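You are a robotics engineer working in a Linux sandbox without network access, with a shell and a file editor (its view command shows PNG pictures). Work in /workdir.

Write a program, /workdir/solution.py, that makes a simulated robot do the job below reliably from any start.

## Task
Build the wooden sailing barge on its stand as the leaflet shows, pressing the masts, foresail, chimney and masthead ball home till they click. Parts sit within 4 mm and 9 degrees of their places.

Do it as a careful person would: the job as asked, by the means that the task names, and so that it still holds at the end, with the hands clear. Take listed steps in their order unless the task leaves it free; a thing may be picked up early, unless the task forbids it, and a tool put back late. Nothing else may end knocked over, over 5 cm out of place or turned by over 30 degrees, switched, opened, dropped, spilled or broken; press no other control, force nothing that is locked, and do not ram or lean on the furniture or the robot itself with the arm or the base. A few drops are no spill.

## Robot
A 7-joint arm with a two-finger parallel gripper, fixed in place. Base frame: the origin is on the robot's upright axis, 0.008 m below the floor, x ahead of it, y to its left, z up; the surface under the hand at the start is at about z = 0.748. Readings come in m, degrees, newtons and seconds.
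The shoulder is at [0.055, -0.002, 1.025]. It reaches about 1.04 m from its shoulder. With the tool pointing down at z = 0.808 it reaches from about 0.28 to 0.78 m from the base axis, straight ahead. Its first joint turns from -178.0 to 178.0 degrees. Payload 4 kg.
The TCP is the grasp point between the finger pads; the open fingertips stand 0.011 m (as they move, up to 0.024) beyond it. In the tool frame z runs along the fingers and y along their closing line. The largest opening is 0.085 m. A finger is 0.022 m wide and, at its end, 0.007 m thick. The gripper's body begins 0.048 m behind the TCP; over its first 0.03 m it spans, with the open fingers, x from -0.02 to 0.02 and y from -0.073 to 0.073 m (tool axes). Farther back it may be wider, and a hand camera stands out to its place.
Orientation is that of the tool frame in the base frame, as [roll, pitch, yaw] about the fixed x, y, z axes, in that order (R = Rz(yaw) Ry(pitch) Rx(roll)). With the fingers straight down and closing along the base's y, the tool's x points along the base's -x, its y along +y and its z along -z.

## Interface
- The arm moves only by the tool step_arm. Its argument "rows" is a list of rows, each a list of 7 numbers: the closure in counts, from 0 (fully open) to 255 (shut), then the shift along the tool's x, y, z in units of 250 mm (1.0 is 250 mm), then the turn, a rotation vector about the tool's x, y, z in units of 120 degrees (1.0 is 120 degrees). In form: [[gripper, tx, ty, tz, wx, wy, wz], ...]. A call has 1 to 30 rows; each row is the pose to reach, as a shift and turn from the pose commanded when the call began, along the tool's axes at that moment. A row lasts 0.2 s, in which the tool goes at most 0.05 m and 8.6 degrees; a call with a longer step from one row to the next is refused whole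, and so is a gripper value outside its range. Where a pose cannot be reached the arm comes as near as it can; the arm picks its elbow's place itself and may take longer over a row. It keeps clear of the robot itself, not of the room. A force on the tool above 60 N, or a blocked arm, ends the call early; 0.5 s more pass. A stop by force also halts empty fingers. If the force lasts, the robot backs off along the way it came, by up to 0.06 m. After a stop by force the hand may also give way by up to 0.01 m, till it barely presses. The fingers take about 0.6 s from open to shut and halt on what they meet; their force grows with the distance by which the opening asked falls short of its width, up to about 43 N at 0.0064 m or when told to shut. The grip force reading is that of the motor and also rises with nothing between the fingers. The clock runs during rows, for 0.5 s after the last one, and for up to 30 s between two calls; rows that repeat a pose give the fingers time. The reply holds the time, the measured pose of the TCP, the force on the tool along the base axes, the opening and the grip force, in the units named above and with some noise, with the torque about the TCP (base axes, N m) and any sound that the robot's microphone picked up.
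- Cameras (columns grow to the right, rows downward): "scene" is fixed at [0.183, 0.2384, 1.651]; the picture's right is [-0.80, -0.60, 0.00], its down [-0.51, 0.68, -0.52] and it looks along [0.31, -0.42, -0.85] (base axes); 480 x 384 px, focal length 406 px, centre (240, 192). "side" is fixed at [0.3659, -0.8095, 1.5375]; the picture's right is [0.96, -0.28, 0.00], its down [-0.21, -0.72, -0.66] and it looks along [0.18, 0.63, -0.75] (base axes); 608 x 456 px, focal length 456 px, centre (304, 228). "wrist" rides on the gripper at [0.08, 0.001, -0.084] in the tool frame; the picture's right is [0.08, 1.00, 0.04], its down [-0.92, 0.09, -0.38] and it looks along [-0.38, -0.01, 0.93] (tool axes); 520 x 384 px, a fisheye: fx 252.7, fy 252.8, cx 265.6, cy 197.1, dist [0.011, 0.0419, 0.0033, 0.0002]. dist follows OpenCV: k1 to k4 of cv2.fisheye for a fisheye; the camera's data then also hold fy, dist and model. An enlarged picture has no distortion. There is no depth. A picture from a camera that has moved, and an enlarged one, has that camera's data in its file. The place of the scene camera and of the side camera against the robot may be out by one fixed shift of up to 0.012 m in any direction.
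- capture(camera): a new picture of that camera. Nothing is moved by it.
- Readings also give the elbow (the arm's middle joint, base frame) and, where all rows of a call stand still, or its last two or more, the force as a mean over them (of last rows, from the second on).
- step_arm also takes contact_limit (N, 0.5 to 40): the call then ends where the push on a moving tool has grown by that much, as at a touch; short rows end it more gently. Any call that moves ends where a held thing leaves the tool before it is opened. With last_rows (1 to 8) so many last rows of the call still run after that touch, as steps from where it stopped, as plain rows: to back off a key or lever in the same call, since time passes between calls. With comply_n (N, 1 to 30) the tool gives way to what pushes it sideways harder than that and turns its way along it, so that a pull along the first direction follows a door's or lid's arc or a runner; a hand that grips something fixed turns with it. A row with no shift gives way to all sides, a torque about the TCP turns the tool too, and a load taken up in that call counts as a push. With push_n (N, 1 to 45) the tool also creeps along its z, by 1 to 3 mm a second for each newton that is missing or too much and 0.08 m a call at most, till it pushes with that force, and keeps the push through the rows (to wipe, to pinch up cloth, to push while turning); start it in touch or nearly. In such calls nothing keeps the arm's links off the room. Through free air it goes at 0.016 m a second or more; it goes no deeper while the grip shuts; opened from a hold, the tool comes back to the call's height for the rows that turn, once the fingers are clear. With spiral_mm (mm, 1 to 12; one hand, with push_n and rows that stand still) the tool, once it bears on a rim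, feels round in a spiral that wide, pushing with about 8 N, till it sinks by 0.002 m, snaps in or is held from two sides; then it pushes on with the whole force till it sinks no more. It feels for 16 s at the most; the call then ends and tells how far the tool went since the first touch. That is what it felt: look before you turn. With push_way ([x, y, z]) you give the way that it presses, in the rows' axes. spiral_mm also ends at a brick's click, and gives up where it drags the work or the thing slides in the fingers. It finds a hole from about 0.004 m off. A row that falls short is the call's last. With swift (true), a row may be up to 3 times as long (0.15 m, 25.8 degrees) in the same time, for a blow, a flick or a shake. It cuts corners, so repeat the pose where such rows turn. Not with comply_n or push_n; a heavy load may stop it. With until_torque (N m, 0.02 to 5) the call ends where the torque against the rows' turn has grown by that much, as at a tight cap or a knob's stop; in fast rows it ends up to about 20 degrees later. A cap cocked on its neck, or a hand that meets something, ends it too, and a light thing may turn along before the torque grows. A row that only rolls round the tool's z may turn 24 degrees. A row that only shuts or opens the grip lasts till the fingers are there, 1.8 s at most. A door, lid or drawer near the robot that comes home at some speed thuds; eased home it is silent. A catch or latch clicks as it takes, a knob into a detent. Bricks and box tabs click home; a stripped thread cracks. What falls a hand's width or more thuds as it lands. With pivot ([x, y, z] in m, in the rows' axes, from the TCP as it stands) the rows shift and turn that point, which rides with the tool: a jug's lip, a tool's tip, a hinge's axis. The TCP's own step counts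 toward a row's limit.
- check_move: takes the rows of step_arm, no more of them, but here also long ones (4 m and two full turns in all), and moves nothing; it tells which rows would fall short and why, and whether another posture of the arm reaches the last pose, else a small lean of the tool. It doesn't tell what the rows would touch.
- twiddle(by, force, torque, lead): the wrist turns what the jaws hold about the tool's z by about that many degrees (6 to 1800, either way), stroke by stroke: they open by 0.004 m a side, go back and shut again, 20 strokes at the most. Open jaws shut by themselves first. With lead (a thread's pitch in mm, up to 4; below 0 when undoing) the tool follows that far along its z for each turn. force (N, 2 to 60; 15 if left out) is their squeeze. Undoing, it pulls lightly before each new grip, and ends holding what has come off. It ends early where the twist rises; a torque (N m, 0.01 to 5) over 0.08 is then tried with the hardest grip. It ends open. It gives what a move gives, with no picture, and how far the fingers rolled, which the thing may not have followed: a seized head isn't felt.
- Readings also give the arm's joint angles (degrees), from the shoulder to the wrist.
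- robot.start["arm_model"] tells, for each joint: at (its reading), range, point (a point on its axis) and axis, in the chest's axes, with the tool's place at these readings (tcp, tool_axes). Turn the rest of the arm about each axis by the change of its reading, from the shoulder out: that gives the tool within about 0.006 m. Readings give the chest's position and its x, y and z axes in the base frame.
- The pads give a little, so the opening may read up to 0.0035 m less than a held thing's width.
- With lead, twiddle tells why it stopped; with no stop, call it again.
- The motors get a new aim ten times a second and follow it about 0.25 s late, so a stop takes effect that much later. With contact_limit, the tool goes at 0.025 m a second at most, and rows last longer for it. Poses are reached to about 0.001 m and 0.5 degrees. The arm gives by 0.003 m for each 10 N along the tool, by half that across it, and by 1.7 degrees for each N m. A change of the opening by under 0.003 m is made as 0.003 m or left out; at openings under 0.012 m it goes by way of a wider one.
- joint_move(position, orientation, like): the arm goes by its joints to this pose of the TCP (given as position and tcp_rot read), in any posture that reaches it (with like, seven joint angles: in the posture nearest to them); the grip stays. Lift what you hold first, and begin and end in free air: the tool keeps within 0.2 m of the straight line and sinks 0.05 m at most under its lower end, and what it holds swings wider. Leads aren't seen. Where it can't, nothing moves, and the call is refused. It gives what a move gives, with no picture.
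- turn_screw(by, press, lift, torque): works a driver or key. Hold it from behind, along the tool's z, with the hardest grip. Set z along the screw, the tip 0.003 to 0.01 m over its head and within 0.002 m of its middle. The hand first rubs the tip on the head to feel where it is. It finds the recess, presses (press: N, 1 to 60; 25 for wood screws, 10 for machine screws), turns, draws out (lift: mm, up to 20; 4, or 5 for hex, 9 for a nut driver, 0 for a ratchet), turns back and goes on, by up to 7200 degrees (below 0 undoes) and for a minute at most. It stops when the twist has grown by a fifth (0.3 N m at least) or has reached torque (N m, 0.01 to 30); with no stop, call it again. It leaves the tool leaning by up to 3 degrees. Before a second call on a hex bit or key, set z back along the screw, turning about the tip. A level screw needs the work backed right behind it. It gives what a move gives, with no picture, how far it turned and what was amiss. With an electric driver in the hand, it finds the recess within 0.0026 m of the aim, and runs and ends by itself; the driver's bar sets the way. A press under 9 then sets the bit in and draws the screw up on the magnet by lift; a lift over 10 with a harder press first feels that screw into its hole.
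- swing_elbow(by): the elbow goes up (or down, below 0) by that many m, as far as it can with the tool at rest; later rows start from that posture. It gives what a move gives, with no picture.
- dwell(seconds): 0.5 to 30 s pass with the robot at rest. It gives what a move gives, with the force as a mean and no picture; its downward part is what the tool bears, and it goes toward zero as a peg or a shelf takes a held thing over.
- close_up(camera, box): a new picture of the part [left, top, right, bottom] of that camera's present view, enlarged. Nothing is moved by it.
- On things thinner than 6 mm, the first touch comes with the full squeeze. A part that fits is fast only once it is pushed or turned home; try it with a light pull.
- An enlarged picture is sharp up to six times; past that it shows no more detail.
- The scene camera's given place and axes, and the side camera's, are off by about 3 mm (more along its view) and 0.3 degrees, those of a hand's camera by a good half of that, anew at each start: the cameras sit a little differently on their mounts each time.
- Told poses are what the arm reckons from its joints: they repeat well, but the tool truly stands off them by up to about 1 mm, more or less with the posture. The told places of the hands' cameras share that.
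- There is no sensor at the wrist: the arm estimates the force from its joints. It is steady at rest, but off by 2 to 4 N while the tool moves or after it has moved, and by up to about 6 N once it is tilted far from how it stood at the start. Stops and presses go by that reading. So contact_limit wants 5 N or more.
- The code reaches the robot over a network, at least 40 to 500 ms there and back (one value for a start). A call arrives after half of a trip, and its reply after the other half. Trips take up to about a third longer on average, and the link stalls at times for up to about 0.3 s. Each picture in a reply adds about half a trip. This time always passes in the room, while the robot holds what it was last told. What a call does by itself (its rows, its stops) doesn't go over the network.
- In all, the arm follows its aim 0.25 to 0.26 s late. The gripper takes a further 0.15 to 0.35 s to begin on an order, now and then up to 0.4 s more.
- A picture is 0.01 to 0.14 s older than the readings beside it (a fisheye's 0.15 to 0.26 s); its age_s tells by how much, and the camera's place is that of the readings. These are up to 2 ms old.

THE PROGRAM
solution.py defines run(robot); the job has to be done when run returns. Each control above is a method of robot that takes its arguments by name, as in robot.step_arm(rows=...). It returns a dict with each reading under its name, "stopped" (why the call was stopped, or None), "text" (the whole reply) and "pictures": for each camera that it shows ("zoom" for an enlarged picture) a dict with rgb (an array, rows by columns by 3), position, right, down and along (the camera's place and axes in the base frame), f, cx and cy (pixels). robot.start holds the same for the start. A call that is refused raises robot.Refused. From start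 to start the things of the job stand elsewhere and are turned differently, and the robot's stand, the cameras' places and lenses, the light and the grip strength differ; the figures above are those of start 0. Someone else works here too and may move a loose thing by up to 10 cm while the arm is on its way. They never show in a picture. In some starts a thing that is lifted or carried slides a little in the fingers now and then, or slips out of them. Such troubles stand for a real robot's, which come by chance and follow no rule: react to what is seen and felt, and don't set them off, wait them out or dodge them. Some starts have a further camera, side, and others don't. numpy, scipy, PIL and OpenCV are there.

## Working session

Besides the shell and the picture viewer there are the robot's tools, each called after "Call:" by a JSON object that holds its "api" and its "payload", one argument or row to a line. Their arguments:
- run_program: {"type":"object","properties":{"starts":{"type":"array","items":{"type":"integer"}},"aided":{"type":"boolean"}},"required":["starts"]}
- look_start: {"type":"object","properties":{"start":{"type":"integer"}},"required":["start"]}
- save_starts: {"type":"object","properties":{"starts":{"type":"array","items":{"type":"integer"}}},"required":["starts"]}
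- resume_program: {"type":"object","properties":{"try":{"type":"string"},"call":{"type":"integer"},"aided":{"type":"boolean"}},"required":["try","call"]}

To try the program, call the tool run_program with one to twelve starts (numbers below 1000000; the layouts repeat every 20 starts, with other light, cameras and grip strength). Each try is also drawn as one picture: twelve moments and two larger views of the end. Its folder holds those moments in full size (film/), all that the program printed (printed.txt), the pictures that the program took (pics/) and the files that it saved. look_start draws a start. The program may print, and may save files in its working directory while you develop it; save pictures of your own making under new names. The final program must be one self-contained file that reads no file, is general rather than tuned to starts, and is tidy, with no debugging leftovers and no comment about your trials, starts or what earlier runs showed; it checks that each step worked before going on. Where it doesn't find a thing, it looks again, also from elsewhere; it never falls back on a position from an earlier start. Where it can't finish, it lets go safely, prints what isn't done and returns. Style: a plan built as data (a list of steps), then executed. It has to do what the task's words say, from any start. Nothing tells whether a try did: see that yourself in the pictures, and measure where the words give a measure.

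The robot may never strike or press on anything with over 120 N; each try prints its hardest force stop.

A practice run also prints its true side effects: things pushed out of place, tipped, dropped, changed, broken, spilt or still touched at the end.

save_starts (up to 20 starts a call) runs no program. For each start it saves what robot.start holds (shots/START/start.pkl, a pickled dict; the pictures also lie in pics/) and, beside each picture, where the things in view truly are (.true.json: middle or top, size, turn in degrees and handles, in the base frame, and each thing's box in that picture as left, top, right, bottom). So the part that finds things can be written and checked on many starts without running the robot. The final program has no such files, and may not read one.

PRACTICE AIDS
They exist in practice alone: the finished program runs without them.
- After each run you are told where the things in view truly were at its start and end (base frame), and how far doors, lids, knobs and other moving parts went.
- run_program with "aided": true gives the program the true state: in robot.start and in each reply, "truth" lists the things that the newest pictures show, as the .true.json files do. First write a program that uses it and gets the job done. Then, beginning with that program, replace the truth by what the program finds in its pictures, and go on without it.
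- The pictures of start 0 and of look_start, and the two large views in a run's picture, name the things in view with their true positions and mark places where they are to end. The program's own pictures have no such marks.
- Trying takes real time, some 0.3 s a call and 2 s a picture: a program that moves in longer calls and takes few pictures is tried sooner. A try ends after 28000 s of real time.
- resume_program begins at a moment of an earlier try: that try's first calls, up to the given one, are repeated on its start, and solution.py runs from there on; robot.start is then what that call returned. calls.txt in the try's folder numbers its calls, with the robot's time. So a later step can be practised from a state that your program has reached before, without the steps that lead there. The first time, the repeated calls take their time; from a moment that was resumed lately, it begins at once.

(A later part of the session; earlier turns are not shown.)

```bash
cd /workdir && cat src/j_build.py
```

```text
# ---------------------------------------------------------------- finding loose parts

TILES = [(x * way, y) for y, way in ((50, 1), (-130, -1), (-310, 1)) for x in (345, 115, -115, -345)]


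def search(hand, places, slope=0.0):
    """Looks down on one place after another, till every part is accounted for."""
    bench, axes = hand.bench, hand.bench.board.pose[:3, :3]
    names, known = bench.missing(), bench.things()
    readings, views, found = [], [], []
    for place in places:
        square_on = hand.polar(pose(place, axes @ turn(Z, 90) @ DOWNWARD))[5]
        try:
            wide = hand.look(place, 150, 370, axes @ (slope, 0, -1), square_on)
        except Trouble:
            continue
        for blob in find_blobs(bench, wide, known + [part for part in found if part.score > SURE]):
            view = hand.zoom(blob.middle, max(60.0, blob.radius + 25))
            chart = EdgeChart(view, 2.0 * view.zoom_at(blob.middle))
            for close in find_blobs(bench, view, known):
                if np.linalg.norm(close.middle - blob.middle) < max(blob.radius, close.radius):
                    readings += explain(bench, chart, close, sorted(set(names)), known, [view] + views)
        views.append(wide)
        found = choose_readings(readings, names)
        if sum(part.score > SURE for part in found) == len(names):
            break
    bench.parts += found
    LOG('search', *['%s %.2f %s %d %s;' % (p.name[:9], p.score, bench.local(p.middle()).round(), angle(p.pose[:3, 2], Z), TRUTH(p)) for p in found], 'missing', bench.missing())  # DEV


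def survey(hand):
    """Looks afresh for all the parts that lie on the table."""
    bench = hand.bench
    bench.parts = [part for part in bench.parts if part.seated or upheld(bench, part)]
    search(hand, bench.at(at_height(TILES, WATER)))


def locate(hand, name):
    """A loose part of this name; if none is known, the table is searched again, also from other sides."""
    bench = hand.bench
    for offset, slope in (((0, 0), 0), ((60, -60), 0.4), ((-60, 40), -0.4)):
        if not bench.loose(name):
            places = [bench.last_loss, *bench.at(at_height(np.add(TILES, offset), WATER))]
            search(hand, sorted(places, key=lambda place: np.linalg.norm(place - bench.last_loss)), slope)
    if not bench.loose(name):
        raise Lost("it is not to be found")
    return max(bench.loose(name), key=lambda part: (upheld(bench, part), part.score))


def upheld(bench, part):
    """Whether a part is on the boat or in a holder, rather than lying on the board or the table."""
    return bench.height(part.cloud()).min() > 6 or (part.name in HOLDERS and part.pose[2, 2] > 0.97)


def recognise(bench, part, views):
    """Fits a loose part afresh to close pictures; it may turn out to lie otherwise than was thought."""
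    shape, blockers = part.shape, bench.blockers(part)
    chart, readings = EdgeChart(views[0], 2.0 * views[0].zoom_at(part.middle())), []
    for T in (part.pose, best_shift([chart], shape, part.pose, level_shifts(24, 1.5), 200)[1]) if upheld(bench, part) else ():
        T = fit_pose(shape, T, views, trust((3, 3, 0.7), 3), (5.0, 3.0, 1.5, 0.8), pivot=np.zeros(3), blockers=blockers)
        readings.append(Thing(part.name, shape, T, agreement(shape, T, views, blockers)))
    if all(reading.score < LIKELY for reading in readings):
        readings.append(fit_lying(bench, part.name, part.pose, views, blockers))
        for blob in find_blobs(bench, views[0], bench.things(part)):
            if np.linalg.norm(blob.middle - part.middle()) < blob.radius + 25:
                readings += explain(bench, chart, blob, [part.name], bench.things(part), views, 0)
    best = max(readings, key=lambda reading: reading.score)
    LOG('recognise', part.name, len(views), 'score', best.score, 'moved', best.middle() - part.middle(), 'axis %.1f' % angle(best.pose[:3, 2], part.pose[:3, 2]), 'up', best.pose[2, :3], 'other', max([0.] + [r.score for r in readings if angle(r.pose[:3, 2], best.pose[:3, 2]) > 20]), 'vs truth', TRUTH(best))  # DEV
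    SHOW('recognise', views, best)  # DEV
    if best.score < LIKELY:
        bench.forget(part)
        raise Trouble("it is no longer where it was")
    part.pose, part.score = best.pose, best.score
    holder = bench.holders.get(part.name)
    if holder is not None and np.less(apart(part.pose, holder), (30, 8)).all():
        holder[:2, 3] = part.pose[:2, 3]


# ---------------------------------------------------------------- taking and putting down

def approach(hand, part, seat, wait):
    """Looks at a part from two sides and ends with the hand just short of it; returns the move to make."""
    half = min(part.shape.radius + 18, 85)
    hand.set_fingers(FULL_OPENING)
    bore, outward = part.pose[:3, 2] * (X + Y), unit((part.middle() - hand.shoulder) * (X + Y))
    slope = 0.5 * outward if np.linalg.norm(bore) < 0.8 else 0.7 * bore * np.sign(bore @ outward)
    aside = hand.look(part.middle(), half, 150 + half, slope - Z)
    recognise(hand.bench, part, [aside])
    move, _ = plan_move(hand, part, seat, wait=wait)
    for _ in range(3):
        hand.travel(move.start @ move.grasp @ pose((0, 0, -STANDOFF)))
        recognise(hand.bench, part, [hand.zoom(part.middle(), half), aside])
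        move, _ = plan_move(hand, part, seat, move.start @ move.grasp, wait)
        shift, swing = apart(move.start @ move.grasp @ pose((0, 0, -STANDOFF)), hand.aim)
        if shift < 15 and swing < 20:
            return move
    hand.travel(move.start @ move.grasp @ pose((0, 0, -STANDOFF)))
    return move


def touch_top(hand, part, frame):
    """Sets the shut fingertips on a part, along an upright frame in it; returns the tool's height that fits."""
    move = cheapest([Reach(hand, part, part.pose[None], pushes_of(part.shape, frame))])
    if move is None:
        raise Trouble("there is no room for the fingers over it")
    tool = shifted(part.pose @ move.grasp, -PUSH_GAP * Z)
    LOG('push', move.cost, hand.polar(tool).round(), apply(move.grasp, (0, 0, fingertip(0))).round(), move.grasp[:3, 0].round(1))  # DEV
    jaws, obstacles = np.array([[(-20, 20), (-50, 50), (-50, fingertip(0))]]), hand.bench.obstacles()
    clear = hand.aim
    while gap(clear, jaws, obstacles) < 8:
        clear = clear @ pose((0, 0, -5))
    hand.travel(clear)
    hand.set_fingers(0)
    hand.travel(shifted(tool, 3 * HOVER * Z))
    hand.touch_down(shifted(tool, -2 * Z), 8.0)
    return tool[2, 3]


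def draw_out(hand, part):
    """Draws a lying part a little towards open ground, with the fingertips on its top."""
    bench, cloud = hand.bench, part.cloud()
    obstacles = bench.obstacles(part)
    walls = cKDTree(obstacles[obstacles[:, 2] > cloud[:, 2].min() + 4, :2])
    way = max((turn(Z, yaw) @ X for yaw in range(0, 360, 15)),
              key=lambda way: sum(min(walls.query(cloud[:, :2] + far * way[:2])[0].min(), 40) for far in (10, 20, 30))
              - abs(np.linalg.norm((part.middle() + 30 * way - hand.shoulder)[:2]) - 500) / 2)
    top = cloud[(cloud[:, 2] - 0.5 * np.linalg.norm(cloud[:, :2] - cloud[:, :2].mean(0), axis=1)).argmax()]
    hand.press([6], touch_top(hand, part, inverse(part.pose) @ pose(top)) - 5)
    hand.move(shifted(hand.aim, 30 * way), 4, contact_limit=10)
    hand.move(shifted(hand.aim, LIFT * Z), 8)
    part.pose = shifted(part.pose, 25 * way)


def close_on(hand, move):
    """Goes the last bit of the way to a move's grasp and shuts the fingers."""
    tool = move.start @ move.grasp
    hand.set_fingers(move.opening)
    hand.move(tool @ pose((0, 0, -30)))
    if not hand.touch_down(tool, 2.0):
        hand.move(tool @ pose((0, 0, -STANDOFF)))
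        raise Trouble("the fingers met something on their way")
    hand.set_fingers(0)
    if abs(hand.opening + 0.4 - move.width) > min(3.0, 0.6 * move.width):
        let_go(hand, move.opening)
        raise Trouble("the fingers did not close on it squarely")


def take(hand, part, seat, wait=False):
    try:
        move = approach(hand, part, seat, wait)
    except Cramped:
        if not upheld(hand.bench, part):
            draw_out(hand, part)
        raise
    LOG('take', part.name, 'cost', move.cost, 'width', move.width, 'opening', move.opening, 'polar', hand.polar(move.start @ move.grasp).round(), 'put', hand.polar(move.goal @ move.grasp).round(), 'axis', move.grasp[:3, 1].round(1), 'tip', apply(move.grasp, (0, 0, fingertip(move.width))).round())  # DEV
    close_on(hand, move)
    hold = inverse(hand.tool) @ move.start
    pinch = apply(hold @ move.grasp, (0, 0, fingertip(move.width) - 6))
    hold = turned_about(hold, pinch, turn_onto(hold[:3, :3] @ move.grasp[:3, 1], Y))
    hand.held, hand.width = part, move.width
    hand.hold = hand.taken = shifted(hold, -pinch[1] * Y)
    hand.move(shifted(hand.aim, max(LIFT, KIT[part.name].lead + HOVER) * Z), 12)
    check_hold(hand, hand.zoom(part.middle(), min(part.shape.radius + 12, 70)))


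def check_hold(hand, view):
    """Measures how the part sits in the fingers, where it may have slid."""
    part, axes, pinch = hand.held, hand.tool[:3, :3], hand.pinch()
    shape, before = part.shape, hand.tool @ hand.taken
    views = [view] if hand.scene_mount is None else [view, hand.watch(part.middle(), shape.radius + 45)]
    pivot, blockers = apply(inverse(before), pinch), hand.bench.blockers(part)
    sway = 40 / max(shape.radius, 20)
    firm = trust((0.7, 0.4, 0.7), (0.5, sway, 0.5), axes) + trust((99, 99, 0.1), 99, turn_onto(Z, pinch - view.eye))
    fits = [fit_pose(shape, before, views, firm, reaches, pivot=pivot, blockers=blockers) for reaches in ((1, 0.6), (2.5, 1.2, 0.6))]
    score, T = max(((edge_support(shape, T, views, blockers), T) for T in fits), key=lambda fit: fit[0])
    first = [round(edge_support(shape, T, [v], blockers), 2) for v in views], [len(getattr(match_edges(shape, T, v, 0.6, 300, blockers), 'miss', ())) for v in views]  # DEV
    if score < 0.8:
        charts = [EdgeChart(view, 1.2 * view.zoom_at(pinch)) for view in views]
        slides = np.array(list(itertools.product(np.arange(-8, 9), [0], np.arange(-4, 13)))) @ axes.T
        trials = [best_shift(charts, shape, turned_about(before, pinch, turn(axes[:, 1], swing)), slides)
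                  for swing in np.arange(-42, 43, 3 * sway)]
        score += 0.04
        for _, rough in sorted(trials, key=lambda trial: -trial[0])[:5] + [(score, T)]:
            fit = fit_pose(shape, rough, views, trust((5, 0.5, 5), (0.7, 15, 0.7), axes), (2.0, 1.5, 1.0, 0.6),
                           anchor=before, pivot=pivot, blockers=blockers)
            support = edge_support(shape, fit, views, blockers) - apart(fit, before)[1] / 400
            if support > score:
                score, T, hand.taken = support, fit, inverse(hand.tool) @ fit
    LOG('hold', part.name, *first, score, 'slid', (apply(T, pivot) - pinch) @ axes, 'turned', turn_vector(T[:3, :3] @ before[:3, :3].T) @ axes, 'vs truth', TRUTH(Thing(part.name, shape, T)))  # DEV
    SHOW('hold', views, Thing(part.name, shape, T, score))  # DEV
    if edge_support(shape, T, [view], blockers) < 0.35:
        raise Trouble("it does not sit in the fingers as it should")
    part.pose, hand.hold = T, inverse(hand.tool) @ T


def let_go(hand, opening):
    hand.held = None
    hand.set_fingers(opening)
    hand.move(hand.aim @ pose((0, 0, -STANDOFF)), 15)


def insert(hand, goal, feel, rise=0.0):
    """Slides the held part down to a seat, feeling round for the way in if asked; lifts it again if it is not in."""
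    tool, lead = goal @ inverse(hand.hold), KIT[hand.held.name].lead - rise
    hand.clicked = False
    hand.touch_down(shifted(tool, -1.5 * Z), 4.0)
    if feel and not hand.clicked and (hand.tool - tool)[2, 3] > 0.55 * lead:
        hand.press([9], tool[2, 3], spiral_mm=3)
        hand.touch_down(shifted(hand.aim, ((tool - hand.aim)[2, 3] - 1.5) * Z), 4.0)
    short = (hand.tool - tool)[2, 3]
    LOG('insert', hand.held.name, 'off', (hand.tool - tool)[:3, 3])  # DEV
    if hand.clicked or short < 0.55 * lead:
        return True
    hand.move(shifted(hand.aim, max(lead + 2 * HOVER - short, HOVER) * Z), 8)
    return False


def put_down(hand, move):
    tool = move.goal @ inverse(hand.hold)
    hand.travel(shifted(tool, (LIFT + HOVER) * Z))
    holder = hand.bench.holders.get(hand.held.name)
    if holder is not None and max(apart(move.goal, holder)) < 15:
        check_hold(hand, hand.zoom(hand.held.middle(), 70))
        hand.travel(shifted(holder, (LIFT + HOVER) * Z) @ inverse(hand.hold))
        if not insert(hand, move.goal, True, (move.goal - holder)[2, 3]):
            raise Trouble("it does not go into its holder")
    else:
        hand.touch_down(shifted(tool, -2 * Z), 3.5)
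    let_go(hand, move.release)


def free_hand(hand):
    """Puts down whatever is still held: in its holder, on a face that it can rest on, or else just as it hangs."""
    part = hand.held
    if not part:
        return
    for stops in (stopovers(hand, part), lying_poses(hand, part, [part.pose[:3, :3]])):
        move = hand.held and cheapest([Reach(hand, part, np.concatenate([alike(part.name, T) for T in stops]))])
        if move:
            with contextlib.suppress(Trouble):
                put_down(hand, move)
    if hand.held:
        raise Lost("it cannot be put down")


# ---------------------------------------------------------------- seating

PRESSES = (13, 19, 25, 31, 38, 45, 45)
STIR = 1.0


def track_boat(hand, step, view):
    """Shifts the boat to where a picture shows a step's host; tells whether that worked without looking round."""
    bench = hand.bench
    host, place, axes = bench.host(step), np.multiply(step.place, bench.scale), bench.hull.pose[:3, :3]
    prior = trust((2, 1, 0.03), (0.03, 0.03, 0.15) if host is bench.hull else 0.5, axes)
    blockers = bench.blockers(host, bench.board)
    fits = []
    for slide in (0, -2.5, 2.5):
        T = fit_pose(host.shape, shifted(host.pose, slide * axes[:, 0]), [view], prior, (2.0, 1.2, 0.6), host.pose, place,
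                     2000, blockers)
        fits.append((edge_support(host.shape, T, [view], blockers) - 0.01 * abs(slide), T))
    support, T = max(fits, key=lambda fit: fit[0])
    shift = (apply(T, place) - apply(host.pose, place)) * (X + Y)
    LOG('host', host.name, np.array([f[0] for f in fits]), shift, 'boat', bench.local(bench.hull.pose[:3, 3] + shift))  # DEV
    if support < 0.55:
        find_boat_again(hand)
        return False
    for thing in bench.boat():
        thing.pose = shifted(thing.pose, shift)
    return True


def line_up(hand, step, variant):
    """Brings the held part just over its seat, by sight."""
    bench, part, near = hand.bench, hand.held, False
    above = pose((0, 0, KIT[step.part].lead * bench.scale + HOVER)) @ variant
    for look in itertools.count():
        if not near:
            hand.travel(shifted(bench.seat(step) @ above, 2 * HOVER * Z) @ inverse(hand.hold))
        if look > (4 if near else 1):
            return
        view = hand.zoom(part.pose[:3, 3] - HOVER * Z, np.clip(part.shape.radius + 15, 38, 58))
        near = track_boat(hand, step, view)
        if near:
            check_hold(hand, view)
            LOG('line_up', part.pose[:3, 3] - (bench.seat(step) @ above)[:3, 3], apart(bench.seat(step) @ above, part.pose)[1])  # DEV
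            if max(apart(bench.seat(step) @ above, part.pose)) < 1.5:
                return
            hand.move(bench.seat(step) @ above @ inverse(hand.hold), contact_limit=8)


def push_home(hand, part):
    hand.press(PRESSES, touch_top(hand, part, np.eye(4)) - 5, STIR)
    hand.move(shifted(hand.aim, 4 * HOVER * Z), 8)
    hand.set_fingers(FULL_OPENING)


def slide_boat(hand, part, offset):
    """Draws the boat with its newest part along the stand, till it lies by an offset ahead of its proper place."""
    bench = hand.bench
    boat, way = {part, *bench.boat()}, (bench.at(offset * X) - bench.hull.pose[:3, 3]) * (X + Y)
    moves = (cheapest([Reach(hand, thing, alike(thing.name, thing.pose), grasps_of(thing.name, bench.scale))])
             for thing in boat if thing.name in HANDLES and np.linalg.norm(way) > 3.5)
    move = min(filter(None, moves), key=lambda move: move.cost, default=None)
    if move:
        hand.travel(move.start @ move.grasp @ pose((0, 0, -STANDOFF)))
        close_on(hand, move)
        before = hand.tool
        for _ in range(2):
            hand.move(shifted(before, way), 3, contact_limit=15)
        LOG('slide', way, (hand.tool - before)[:3, 3], move.cost, move.width)  # DEV
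        for thing in boat:
            thing.pose = shifted(thing.pose, (hand.tool - before)[:3, 3] * (X + Y))
        let_go(hand, move.opening)
        hand.set_fingers(FULL_OPENING)
        find_boat_again(hand)


def sits(hand, part, step, variant):
    """Whether a part shows on its seat; in doubt it is looked at from a second side."""
    bench, shape = hand.bench, part.shape
    half = min(shape.radius + 25, 85)
    views = [hand.zoom(part.middle(), half)]
    while True:
        track_boat(hand, step, views[-1])
        seat, blockers = bench.seat(step) @ variant, bench.blockers(part)
        prior = trust((0.3, 0.3, 3) if len(views) == 1 else 3, 3)
        fits = [fit_pose(shape, T, views, prior, reaches, anchor=seat, pivot=np.zeros(3), blockers=blockers)
                for T, reaches in ((seat, (1.2, 0.8)), (part.pose, (3, 1.5, 0.8)), (shifted(seat, 5 * Z), (3, 1.5, 0.8)))]
        part.pose = max(fits, key=lambda T: agreement(shape, T, views, blockers) - apart(T, seat)[0] / 100)
        part.score = agreement(shape, part.pose, views, blockers)
        shift, swing = apart(part.pose, seat)
        LOG('inspect', part.name, len(views), part.score, (inverse(seat) @ part.pose)[:3, 3], turn_vector((inverse(seat) @ part.pose)[:3, :3]))  # DEV
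        SHOW('inspect', views[::-1], part)  # DEV
        if part.score > LIKELY and shift < 2.5 + 3 * step.clicks and swing < 7:
            part.pose = seat
            return True
        if len(views) > 1:
            return False
        aslant = np.sign((views[0].eye - part.middle()) @ bench.hull.pose[:3, 0]) * 0.4
        views.append(hand.look(part.middle(), half, 150 + half, bench.hull.pose[:3, :3] @ (aslant, 0.9, -1)))


# ---------------------------------------------------------------- working through the plan

def in_the_way(hand, part, step):
    """Whether a loose part lies where the growing boat would cover it or shut it in."""
    bench = hand.bench
    x, y, _ = bench.local(part.cloud()).T
    if upheld(bench, part) or y.max() < -130:
        return False
    if ((x > -225) & (x < 185) & (y > -62)).any():
        return True
    parts = bench.parts
    earlier = [Thing(s.part, bench.shapes[s.part], bench.seat(s)) for s in PLAN[:PLAN.index(step)]]
    bench.parts = earlier + [other for other in parts if all(other.name != built.name for built in earlier)]
    try:
        return plan_move(hand, part, bench.seat(step))[0].cost > 8
    except Trouble:
        return True
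    finally:
        bench.parts = parts


def set_aside(hand, step):
    """Takes a step's part out of the boat's way, if it lies there."""
    part = next((part for part in hand.bench.loose(step.part) if in_the_way(hand, part, step)), None)
    if part:
        take(hand, part, hand.bench.seat(step), wait=True)
        put_down(hand, plan_move(hand, part, hand.bench.seat(step), wait=True)[0])
    return True


def fit_part(hand, step):
    """One go at a step; tells whether the part is seated, rather than put down for a new grasp."""
    bench, part = hand.bench, locate(hand, step.part)
    take(hand, part, bench.seat(step))
    for feel in (False, False, True):
        move, final = plan_move(hand, part, bench.seat(step))
        if not final:
            put_down(hand, move)
            return False
        variant = inverse(bench.seat(step)) @ move.goal
        line_up(hand, step, variant)
        if insert(hand, bench.seat(step) @ variant, feel):
            break
    else:
        raise Trouble("it does not go onto its seat")
    if step.clicks and not hand.clicked and np.linalg.norm((hand.pinch() - part.pose[:3, 3])[:2]) < 10:
        hand.press(PRESSES, (bench.seat(step) @ variant @ inverse(hand.hold))[2, 3] - 3, STIR)
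    let_go(hand, move.release)
    hand.set_fingers(FULL_OPENING)
    for pushes in itertools.count():
        if not sits(hand, part, step, variant) and not hand.clicked:
            raise Trouble("it did not stay on its seat")
        if hand.clicked or not step.clicks:
            break
        if pushes == 4:
            raise Lost("it does not click home")
        if pushes and step.host == "hull" and abs(step.place[0]) > CRADLE:
            slide_boat(hand, part, -np.sign(step.place[0]) * 28)
            part.pose = bench.seat(step) @ variant
        push_home(hand, part)
    part.pose, part.seated, hand.clicked = bench.seat(step) @ variant, True, False
    for _ in range(2):
        with contextlib.suppress(Trouble):
            slide_boat(hand, part, 0)
    return True


def carry_out(hand, action, step):
    """Repeats an action till it has worked, with a fresh look at the table when it keeps failing."""
    failures = 0
    for _ in range(12):
        try:
            free_hand(hand)
            if failures % 3 == 2:
                failures += 1
                survey(hand)
            if action(hand, step):
                return
        except Lost:
            raise
        except (Trouble, hand.robot.Refused) as trouble:
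            LOG('TROUBLE', step.part, trouble); print('TROUBLE', step.part, trouble)  # DEV
            failures += 1
            if failures > 8:
                raise Lost(trouble) from trouble
    raise Lost("no grasp leads to its seat")


def run(robot):
    hand, to_do = Hand(robot), list(PLAN)
    try:
        find_hull(hand)
        measure_scene_camera(hand)
        DEVINIT(hand)  # DEV
        survey(hand)
        for step in PLAN:
            with contextlib.suppress(Lost):
                carry_out(hand, set_aside, step)
        while to_do:
            LOG('STEP', to_do[0].part)  # DEV
            carry_out(hand, fit_part, to_do[0])
            to_do.pop(0)
        print("The barge is built.")
    except (Trouble, robot.Refused) as trouble:
        print("Stopped at the %s: %s." % (to_do[0].part, trouble))
        print("Not done: %s." % ", ".join(step.part for step in to_do))
    if hand.bench:
        with contextlib.suppress(Trouble, robot.Refused):
            free_hand(hand)
            hand.travel(hand.rest())
```

```bash
cd /workdir && cat src/b_kit.py src/g_grasp.py
```

```text
# ---------------------------------------------------------------- the kit and the plan
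# The hull's frame has its origin on the deck, x towards the bow and y to port. A seated part has the
# same axes, with its origin at the foot of its hole or post. The kit's true size is measured on the hull.

WATER, TABLE = -49.6, -58.3
BOARD, RIM = (-342.5, 326.0, -199.8, 123.6), 10.4
HOLDERS = {"main mast": (303, 76.7, 21.7), "foresail": (303, -9.5, 19.7), "small mast": (-243, 76.7, 19.7)}
CRADLE = 95.0
HANDLES = ("deck cabin", "small mast")
ROUND = 24

Grip = namedtuple("Grip", "axis box cost", defaults=[0.0])
Design = namedtuple("Design", "pieces turns lead grips")
Step = namedtuple("Step", "part host place clicks")


def hull_pieces():
    side = [(-166, 34.5), (-132.45, 44.1), (-94.2, 47.95), (78.25, 47.95), (111.75, 42.2), (137.6, 30.65),
            (157, 16.1), (169, 3)]
    deck = np.array([(x, -y) for x, y in side] + side[::-1])
    pieces = [stack("wood", (deck * (0.9, 0.8), -30), (deck, 0))]
    for x, y in ((-155.4, 0), (11.16, 38.3), (11.16, -38.3)):
        pieces.append(peg(square, 6.78, 3.27, x, y, 0, 19.2, 2.83))
    for (x, height), y in itertools.product(((-88.36, 19.24), (118.38, 17.3)), (-15.3, 15.3)):
        pieces.append(peg(circle, 5.63, 2.47, x, y, 0, height, 3.7))
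    for x, outer, inner in ((-122.83, 16, 10.85), (45.63, 17.9, 12.77), (143.28, 16, 10.85)):
        pieces += [prism("green", square(outer, x), 0, 17.3), mouth(square(inner, x), 17.3)]
    for x0, x1 in ((-58.15, 24.96), (67.21, 96.75)):
        foot, top = oblong(x0, x1, -16.66, 16.66), oblong(x0 + 1.9, x1 - 1.9, -14.75, 14.75)
        pieces.append(stack("wood", (foot, 0), (foot, 3.65), (top, 6.9)))
    return pieces


def board_pieces():
    """The board first, then the hull's stand, the masts' holders and the bare posts."""
    pieces = [prism("wood", oblong(*BOARD), TABLE, WATER), prism("wood", oblong(-118, 118, -46, 46), WATER, -40)]
    pieces += [prism("wood", square(side, x, y), WATER, WATER + 23) for x, y, side in HOLDERS.values()]
    pieces.append(prism("wood", square(7.7, -243), WATER, WATER + 30))
    for x, y, offset in ((-264.5, -96, 4), (-242, -158, 0), (293.5, -158, 0)):
        pieces += [prism("wood", square(16, x, y), WATER, WATER + 34),
                   peg(square, 6.75, 3.3, x + offset, y, WATER + 34, WATER + 52, 2.8)]
    return pieces + [mouth(oblong(*np.add(BOARD, (RIM, -RIM, RIM, -RIM))), WATER)]


def leeboard(side):
    blade = [(8.53, 14.58), (-8.94, 14.58), (-63.02, -2.51), (-66.65, -13.62), (-57.52, -26.41), (8.53, 1.91)]
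    inner, joint, outer = side * np.array([-8.55, 10.45, 16.15])
    return Design([prism("wood", oblong(-8.53, 8.53, *sorted((inner, joint))), 0, 14.87), mouth(square(7.56), 14.87),
                   mouth(square(9.2), 0), plate("wood", blade, joint, outer)], 1, 19.2,
                  [Grip(Y, (-8.5, 8.5, inner, outer, 0, 14.8)), Grip(X, (-8.53, 8.53, inner, joint, 0, 14.8), 0.2),
                   Grip(turn(Y, -20.4) @ Z, (-40, -8, joint, outer, -2.9, 18.0), 0.5)])


def mast_grips(side, z0, z1, axes=(X, Y)):
    return [Grip(axis, (-side / 2, side / 2, -side / 2, side / 2, z0, z1)) for axis in axes]


# turns: in how many turns about z a part looks alike. lead: how far it slides to its seat.
# A grip closes along its axis on two faces of its box, which is turned with a slanting axis.
KIT = {
    "port leeboard": leeboard(1),
    "starboard leeboard": leeboard(-1),
    "rudder": Design(
        [prism("white", oblong(-11.86, 8.56, -8.56, 8.56), 0, 14.9), mouth(square(7.5), 14.9), mouth(square(9.2), 0),
         plate("white", [(-12, -28.47), (-12, 14.54), (-19.08, 14.54), (-41.93, -13.89), (-41.93, -28.47)], -3.73, 3.73)],
        1, 19.2, [Grip(Y, (-11.8, 8.5, -8.56, 8.56, 0, 14.9)), Grip(X, (-41.93, -12, -3.7, 3.7, -28.4, -13.9), 0.5),
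                  Grip(Z, (-11.8, 8.5, -8.5, 8.5, 0, 14.9))]),
    "windlass": Design(
        [prism("blue", oblong(-8.52, 8.52, *span), 0, 18.82) for span in ((8.75, 21.9), (-21.9, -8.75))]
        + [plate("blue", circle(13.37, 0, 10.85), -8.75, 8.75)]
        + [mouth(circle(width, 0, y), z) for y in (-15.3, 15.3) for width, z in ((8.6, 0), (7.07, 18.82))],
        2, 17.3, [Grip(Y, (-8.5, 8.5, -21.9, 21.9, 0, 18.8)), Grip(X, (-8.52, 8.52, 8.8, 21.9, 0, 18.8), 0.3)]),
    "short hatch cover": Design(
        [prism("green", oblong(-18.9, 18.9, -20.78, 20.78), 0, 15.05), mouth(oblong(-15.5, 15.5, -17.4, 17.4), 0),
         peg(circle, 12.26, 5.57, 0, 0, 15.05, 27.87, 7.25)],
        2, 6.9, [Grip(axis, (-18.9, 18.9, -20.78, 20.78, 0, 15)) for axis in (X, Y)]),
    "long hatch cover": Design(
        [prism("green", oblong(-45.62, 45.62, -20.76, 20.76), 0, 15), mouth(oblong(-42.2, 42.2, -17.4, 17.4), 0)]
        + [peg(circle, 5.67, 2.5, 22.6 * k, 0, 15, 28.7, 3.45) for k in (-1.5, -0.5, 0.5, 1.5)],
        2, 6.9, [Grip(Y, (x - 15, x + 15, -20.76, 20.76, 0, 15)) for x in (0, 25)]),
    "deck cabin": Design(
        [prism("white", oblong(-19.07, 19.07, -24.84, 24.84), 0, 20.42), peg(circle, 5.64, 2.54, 0, 0, 20.42, 31.24, 3.64)]
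        + [mouth(circle(width, 0, y), z) for y in (-15.33, 15.33) for width, z in ((8.5, 0), (6.94, 20.42))]
        + [porthole(8.2, x, y, 10.8) for x in (-9.58, 9.58) for y in (-24.84, 24.84)],
        2, 19.2, [Grip(axis, (-19.07, 19.07, -24.84, 24.84, 0, 20.4)) for axis in (X, Y)]),
    "barrel": Design(
        [turned("wood", (15.83, 0), (18.64, 4.6), (19.13, 11.5), (18.64, 18.4), (15.83, 23.02)),
         turned("black", (17.8, 2.9), (18.73, 4.78)), turned("black", (18.73, 18.24), (17.8, 20.12)),
         mouth(circle(8.4), 0), mouth(circle(6.8), 23.02)],
        ROUND, 13.7, [Grip(Y, (-2, 2, -9.55, 9.55, 5, 18)), Grip(Z, (-7, 7, -6, 6, 0, 23.02), 0.5)]),
    "lifebuoy": Design(
        [Piece(np.array([at_height(circle(24.44 + 10.6 * np.cos(a), sides=24), 5.3 + 5.3 * np.sin(a))
                         for a in np.linspace(0, 2 * np.pi, 17)]), "striped", "ring")],
        ROUND, 12.8, [Grip(Y, (-2, 2, -17.5, 17.5, 2, 8.6))]),
    "chimney": Design(
        [prism("black", circle(13.47), 0, 22.16), prism("black", circle(16.35), 22.16, 26.04),
         mouth(circle(8.1), 0), mouth(circle(6.54), 26.04)],
        ROUND, 10.8, [Grip(Y, (-2, 2, -8.17, 8.17, 14, 26)), Grip(Z, (-7, 7, -6, 6, 0, 26.04), 0.5)]),
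    "foresail": Design(
        [prism("wood", square(7.67), 0, 44),
         plate("white", [(-3.8, 33.45), (-3.8, 43.3), (-81.35, 121.6), (-74.5, 35.3)], -1.82, 1.82)],
        1, 17.3, mast_grips(7.67, 24, 44, [Y]) + mast_grips(7.67, 15, 33, [X])
        + [Grip(Y, (-42, -24, -1.82, 1.82, 44, 62), 1.5), Grip(Y, (-77, -59, -1.82, 1.82, 78, 96), 1.8)]),
    "main mast": Design(
        [prism("wood", square(9.6), 0, 124.6), prism("wood", square(15.24), 124.6, 127.5),
         prism("wood", square(7.72), 127.5, 160.9), peg(circle, 5.75, 2.6, 0, 0, 160.9, 172, 3.66),
         plate("rust", [(-4.8, 44.9), (-4.8, 121), (-84.3, 128.6), (-107.2, 42.9)], -1.84, 1.84)],
        1, 17.3, mast_grips(7.72, 130, 160) + mast_grips(9.6, 85, 115, [Y]) + mast_grips(9.6, 26, 44, [X])),
    "small mast": Design(
        [prism("wood", square(7.71), 0, 100),
         plate("rust", [(-3.85, 37.9), (-3.85, 87.3), (-44.1, 102.6), (-57.5, 35.9)], -1.84, 1.84)],
        1, 17.3, mast_grips(7.71, 72, 100, [Y]) + mast_grips(7.71, 88, 100, [X]) + mast_grips(7.71, 19, 37, [X])),
    "topsail": Design(
        [prism("wood", square(15.13), 0, 33), mouth(square(8.52), 33), mouth(square(10.1), 0),
         plate("ochre", [(-7.56, 33), (-81.8, 6.44), (-7.56, 1.08)], -1.82, 1.82)],
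        1, 44.5, mast_grips(15.13, 8, 33, [Y]) + [Grip(X, (-7.56, 7.56, *span, 16, 24), 1.5) for span in ((4.5, 7.5), (-7.5, -4.5))]
        + [Grip(Z, (-7.5, 7.5, -7.5, 7.5, 0, 33)), Grip(Y, (-40, -22, -1.82, 1.82, 6, 22), 2.5),
           Grip(Y, (-58, -40, -1.82, 1.82, 5, 16), 3.0)]),
    "masthead ball": Design(
        [turned("red", (13, 0), (18.2, 3.9), (18.8, 8.6), (16.6, 13.35), (13.9, 15.8), (9.9, 17.7), (4.9, 18.8)),
         mouth(circle(8), 0)],
        ROUND, 8.0, [Grip(Y, (-2, 2, -9.4, 9.4, 2, 12))]),
}

PLAN = [
    Step("port leeboard", "hull", (11.16, 38.3, 0), False),
    Step("starboard leeboard", "hull", (11.16, -38.3, 0), False),
    Step("rudder", "hull", (-155.4, 0, 0), False),
    Step("windlass", "hull", (118.38, 0, 0), False),
    Step("short hatch cover", "hull", (81.98, 0, 0), False),
    Step("long hatch cover", "hull", (-16.6, 0, 0), False),
    Step("deck cabin", "hull", (-88.36, 0, 0), False),
    Step("barrel", "long hatch cover", (-33.9, 0, 15), False),
    Step("barrel", "long hatch cover", (-11.3, 0, 15), False),
    Step("barrel", "long hatch cover", (11.3, 0, 15), False),
    Step("barrel", "long hatch cover", (33.9, 0, 15), False),
    Step("lifebuoy", "short hatch cover", (0, 0, 15.05), False),
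    Step("chimney", "deck cabin", (0, 0, 20.42), True),
    Step("foresail", "hull", (143.28, 0, 0), True),
    Step("main mast", "hull", (45.63, 0, 0), True),
    Step("small mast", "hull", (-122.83, 0, 0), True),
    Step("topsail", "main mast", (0, 0, 127.5), False),
    Step("masthead ball", "main mast", (0, 0, 164), True),
]

# ---------------------------------------------------------------- choosing grasps

STANDOFF, LIFT, HOVER, PUSH_GAP = 45.0, 32.0, 6.0, 2.5
REGRASP_COST = 2.5
ASIDES, DEPTHS = np.arange(-15, 15.1, 1.0), np.arange(-3, 10.1, 1.3)

Grasps = namedtuple("Grasps", "tools widths costs")
Move = namedtuple("Move", "cost grasp width start opening goal release")


def pad_places(face, cloud, width):
    """For offsets of the fingertips across and along the tool: the share of a face that they cover, if they fit."""
    shares = np.einsum("an,dn->ad", np.clip((11 - abs(face[:, 0] - ASIDES[:, None])) / 3, 0, 1),
                       np.clip((DEPTHS[:, None] - face[:, 2]) / 3, 0, 1)) / len(face)
    for (_, half), (y0, y1), (_, end) in finger_boxes(width + 5):
        x, _, z = cloud[(cloud[:, 1] > y0 - 1.5) & (cloud[:, 1] < y1 + 1.5)].T
        beside = abs(x - ASIDES[:, None]) < half + 1.2
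        behind = z - DEPTHS[:, None] < end - fingertip(width) + 1.2
        shares[beside @ behind.T] = 0
    return shares


@functools.lru_cache(maxsize=None)
def grasps_of(name, scale):
    """Tool poses in a part's frame; one costs more the less of its grip's faces the pads cover."""
    cloud, found = Shape(KIT[name].pieces, scale).cloud, []
    for axis, box, cost in KIT[name].grips:
        across = np.abs(axis).argmax()
        frame, box = turn_onto(np.eye(3)[across], axis), np.reshape(box, (3, 2)) * scale
        centre, width = frame @ box.mean(1), np.ptp(box[across])
        face = np.array(list(itertools.product(*np.linspace(*box.T, 15, axis=1)))) @ frame.T - centre
        face, area = face[abs(face @ axis) < 0.01], np.ptp(box, axis=1).prod() / width
        for swing in [90] if KIT[name].turns == ROUND and across == 2 else np.arange(0, 360, 7.5):
            ahead = turn(axis, swing) @ frame[:, across - 1]
            rotation = np.c_[np.cross(axis, ahead), axis, ahead]
            covered = area * pad_places(face @ rotation, (cloud - centre) @ rotation, width)
            costs = (3.5 * ramp(covered / min(area, 140), 1, 0.18) + 0.4 * (1 - covered / min(area, 240)).clip(0)
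                     + ASIDES[:, None] ** 2 / 200 + cost)
            choices = {(costs[:, d].argmin(), d) for d in range(len(DEPTHS))}
            choices |= {((costs[:, d] + 9 * (side * ASIDES < 7)).argmin(), d) for side in (-1, 1) for d in range(1, len(DEPTHS), 3)}
            for (a, d), flip in itertools.product(choices, (0, 180) if KIT[name].turns == 1 else (0,)):
                tool = pose(centre + rotation @ (ASIDES[a], 0, DEPTHS[d] - fingertip(width)), rotation @ turn(Z, flip))
                found += [(tool, width, costs[a, d])] if np.isfinite(costs[a, d]) else []
    return Grasps(*map(np.array, zip(*found)))


def pushes_of(shape, frame=np.eye(4)):
    """Tool poses in a part's frame with the shut fingertips just over its top, where another frame's z leaves it."""
    corners, skin = apply(inverse(frame), shape.corners), apply(inverse(frame), shape.skin)
    post = np.concatenate([corners[np.hypot(*corners[:, :2].T) < 9], skin[np.hypot(*skin[:, :2].T) < 4]])
    found = []
    for yaw, lean, ahead in itertools.product(range(0, 360, 15), range(-30, 31, 10), range(0, 12, 2)):
        rotation = turn(Z, yaw) @ turn(Y, lean) @ DOWNWARD
        height = (((post - ahead * X) @ rotation[:, 2]).min() - PUSH_GAP) / rotation[2, 2]
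        tool = pose((ahead, 0, height) - fingertip(0) * rotation[:, 2], rotation)
        overhang = (abs(apply(inverse(tool), post[:, 2].max() * Z)[:2]) - (11, 7)).max()
        if overhang < -0.9 and gap(tool, finger_boxes(0), skin) > PUSH_GAP - 0.1:
            found.append((frame @ tool, 0.0, ramp(overhang, -5, 0) + (ahead + abs(lean)) / 20))
    return Grasps(*map(np.array, zip(*found)))


class Reach:
    """What each grasp costs with a part at each of some poses; the room for the hand is checked on demand.

    Without grasps, that of the held part is meant; it gets the slack that was kept in reserve when it was chosen.
    """

    def __init__(self, hand, part, poses, grasps=None, extra=0.0):
        self.hand, self.part, self.poses = hand, part, poses
        self.grasps = grasps or Grasps(inverse(hand.hold)[None], np.array([hand.width]), np.zeros(1))
        self.slack = 0.0 if grasps else SLACK
        points = hand.bench.obstacles(part)
        away = np.linalg.norm(points - apply(poses[0], part.shape.middle), axis=1)
        self.close = points[away < part.shape.radius + 90]
        self.points = np.concatenate([self.close, thinned(points[away < part.shape.radius + 420], 9.0)])
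        self.tools = poses[:, None] @ self.grasps.tools
        slant = angle(self.tools[..., :3, 2], -Z)
        self.costs = np.where(slant > 100, np.inf, (slant / 55) ** 2) + np.reshape(extra, (-1, 1))
        for width in np.unique(self.grasps.widths):
            columns, corners = self.grasps.widths == width, box_corners(hand.boxes(width)).reshape(-1, 3)
            corners = corners[ConvexHull(corners).vertices]
            lowest = (self.tools[:, columns, 2, :3] @ corners.T).min(-1) + self.tools[:, columns, 2, 3]
            self.costs[:, columns] += np.where(lowest < hand.bench.table - self.slack, np.inf, 0)
        tools = self.tools[np.isfinite(self.costs)]
        passing = [tools, tools @ pose((0, 0, -STANDOFF)), pose((0, 0, KIT[part.name].lead + 3 * HOVER)) @ tools]
        self.costs[np.isfinite(self.costs)] += hand.strain(np.array(passing), self.slack).mean(0)
        self.openings = {}

    def settle(self, column):
        """Checks the cheapest pose for a grasp; tells whether it had been checked before."""
        row = self.costs[:, column].argmin()
        if (row, column) in self.openings:
            return True
        hand, bench, own = self.hand, self.hand.bench, self.part.shape.cloud
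        tool, grasp, width = self.tools[row, column], self.grasps.tools[column], self.grasps.widths[column]
        sweep, spare = np.array([(0, 0), (0, 0), (-STANDOFF, 0)]), self.slack / 4
        shut = bench.room(tool, hand.body + sweep, self.points) - 3
        if shut < -11:
            self.costs[row, abs(self.grasps.tools[:, :3, :3] - grasp[:3, :3]).max((1, 2)) < 0.01] = np.inf
            return False
        shut = min(shut, bench.room(tool, finger_boxes(width), self.close), gap(grasp, hand.body + sweep, own))
        options = [(np.inf, 0.0)]
        for play in (6.0, 3.0) if shut + spare >= 1 else ():
            boxes = finger_boxes(width + 2 * play) + sweep
            room = min(shut, bench.room(tool, boxes, self.close))
            if gap(grasp, boxes, own) + spare > 1:
                options.append((2 * ramp(room + spare, 3.5, 1.0) + (6 - play) / 10, width + 2 * play))
                if room >= min(shut, 3.5):
                    break
        cost, self.openings[row, column] = min(options)
        self.costs[row, column] += cost
        return False

    def choice(self, column):
        row = self.costs[:, column].argmin()
        return self.poses[row], self.openings[row, column]


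def cheapest(ends, limit=np.inf):
    """The cheapest move with one grasp that suits both of its ends, or None if none is under the limit."""
    grasps = ends[0].grasps
    total = grasps.costs + sum(end.costs.min(0) for end in ends)
    while total.min() < limit:
        k = total.argmin()
        settled = all(end.settle(k) for end in ends[::-1])
        total[k] = grasps.costs[k] + sum(end.costs[:, k].min() for end in ends)
        if settled and total[k] == total.min() < limit:
            return Move(total[k], grasps.tools[k], grasps.widths[k], *ends[0].choice(k), *ends[-1].choice(k))
    return None


def lying_poses(hand, part, rests):
    """Poses of a part, in each of some rotations and yaws, on a free spot that the arm reaches easily."""
    bench = hand.bench
    spots = bench.at(list(itertools.product(range(-280, 281, 14), range(-330, -110, 14), [WATER])))
    free = np.minimum(cKDTree(bench.obstacles(part)[:, :2]).query(spots[:, :2])[0], part.shape.radius + 45)
    merit = (free - abs(np.linalg.norm((spots - hand.shoulder)[:, :2], axis=1) - 490) / 8
             - np.linalg.norm(spots - part.middle(), axis=1) / 25 + 8 * (bench.off_board(spots) < 0))
    poses = [pose(spots[merit.argmax()], turn(Z, yaw) @ rest) @ pose(-part.shape.middle)
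             for rest in rests for yaw in np.arange(0, yaw_span(part.name, rest), 45)]
    return np.array([shifted(T, -bench.height(apply(T, part.shape.corners)).min() * Z) for T in poses])


def stopovers(hand, part):
    if part.name in HOLDERS:
        return hand.bench.holders[part.name][None]
    return lying_poses(hand, part, rest_turns(part.name))


def tipping_reach(hand, part, grasps):
    """Poses in which to let go of a part, so that it sinks into its holder or tips onto another face."""
    if part.name in HOLDERS:
        rises = np.array([4, 7, 10, 13])
        return Reach(hand, part, np.array([shifted(hand.bench.holders[part.name], r * Z) for r in rises]), grasps, rises / 5)
    up = part.pose[2, :3]
    poses, costs = [], []
    for rest, slant in itertools.product(rest_turns(part.name), (0, 14, 28)):
        if angle(rest[2], up) > 2 * slant + 20:
            poses.append(lying_poses(hand, part, [rest @ turn(np.cross(up, rest[2]), slant)]))
            costs += [angle(rest[2], Z) / 15 + slant / 10] * len(poses[-1])
    return Reach(hand, part, np.concatenate(poses), grasps, costs) if poses else None


def plan_move(hand, part, seat, near=None, wait=False):
    """The next move towards a seat, and whether it ends there rather than at a stopover for a new grasp.

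    Grasps like the tool pose near are preferred. A part that has to wait goes to a stopover in any case.
    """
    grasps = grasps_of(part.name, hand.bench.scale)
    first, start = (None, []) if hand.held else (grasps, [Reach(hand, part, alike(part.name, part.pose), grasps)])
    if near is not None:
        start[0].costs += np.minimum(sum(angle(start[0].tools[..., :3, k], near[:3, k]) for k in (0, 2)) / 80, 0.6)
    direct = None if wait else cheapest(start + [Reach(hand, part, alike(part.name, seat), first)])
    if direct and direct.cost < REGRASP_COST + 2:
        return direct, True
    stops = stopovers(hand, part)
    takes = [Reach(hand, part, alike(part.name, T), grasps) for T in stops]
    onward, to_go = Reach(hand, part, alike(part.name, seat), grasps), np.full(len(stops), np.inf)
    stops = np.concatenate([again.poses for again in takes])
    for _ in range(3):
        for k, again in enumerate(takes):
            move = cheapest([again, onward], min(onward.costs.min() + 10, to_go[k]))
            to_go[k] = min(to_go[k], move.cost + REGRASP_COST if move else np.inf)
        extra = np.repeat(to_go, KIT[part.name].turns)
        move = cheapest(start + [Reach(hand, part, stops, first, extra)], direct.cost if direct else np.inf)
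        if move or direct:
            return move or direct, not move
        onward = Reach(hand, part, stops, grasps, extra)
    tipping = tipping_reach(hand, part, first)
    move = tipping and cheapest(start + [tipping])
    if move is None:
        raise Cramped("there is no room to grasp it")
    return move, False
```

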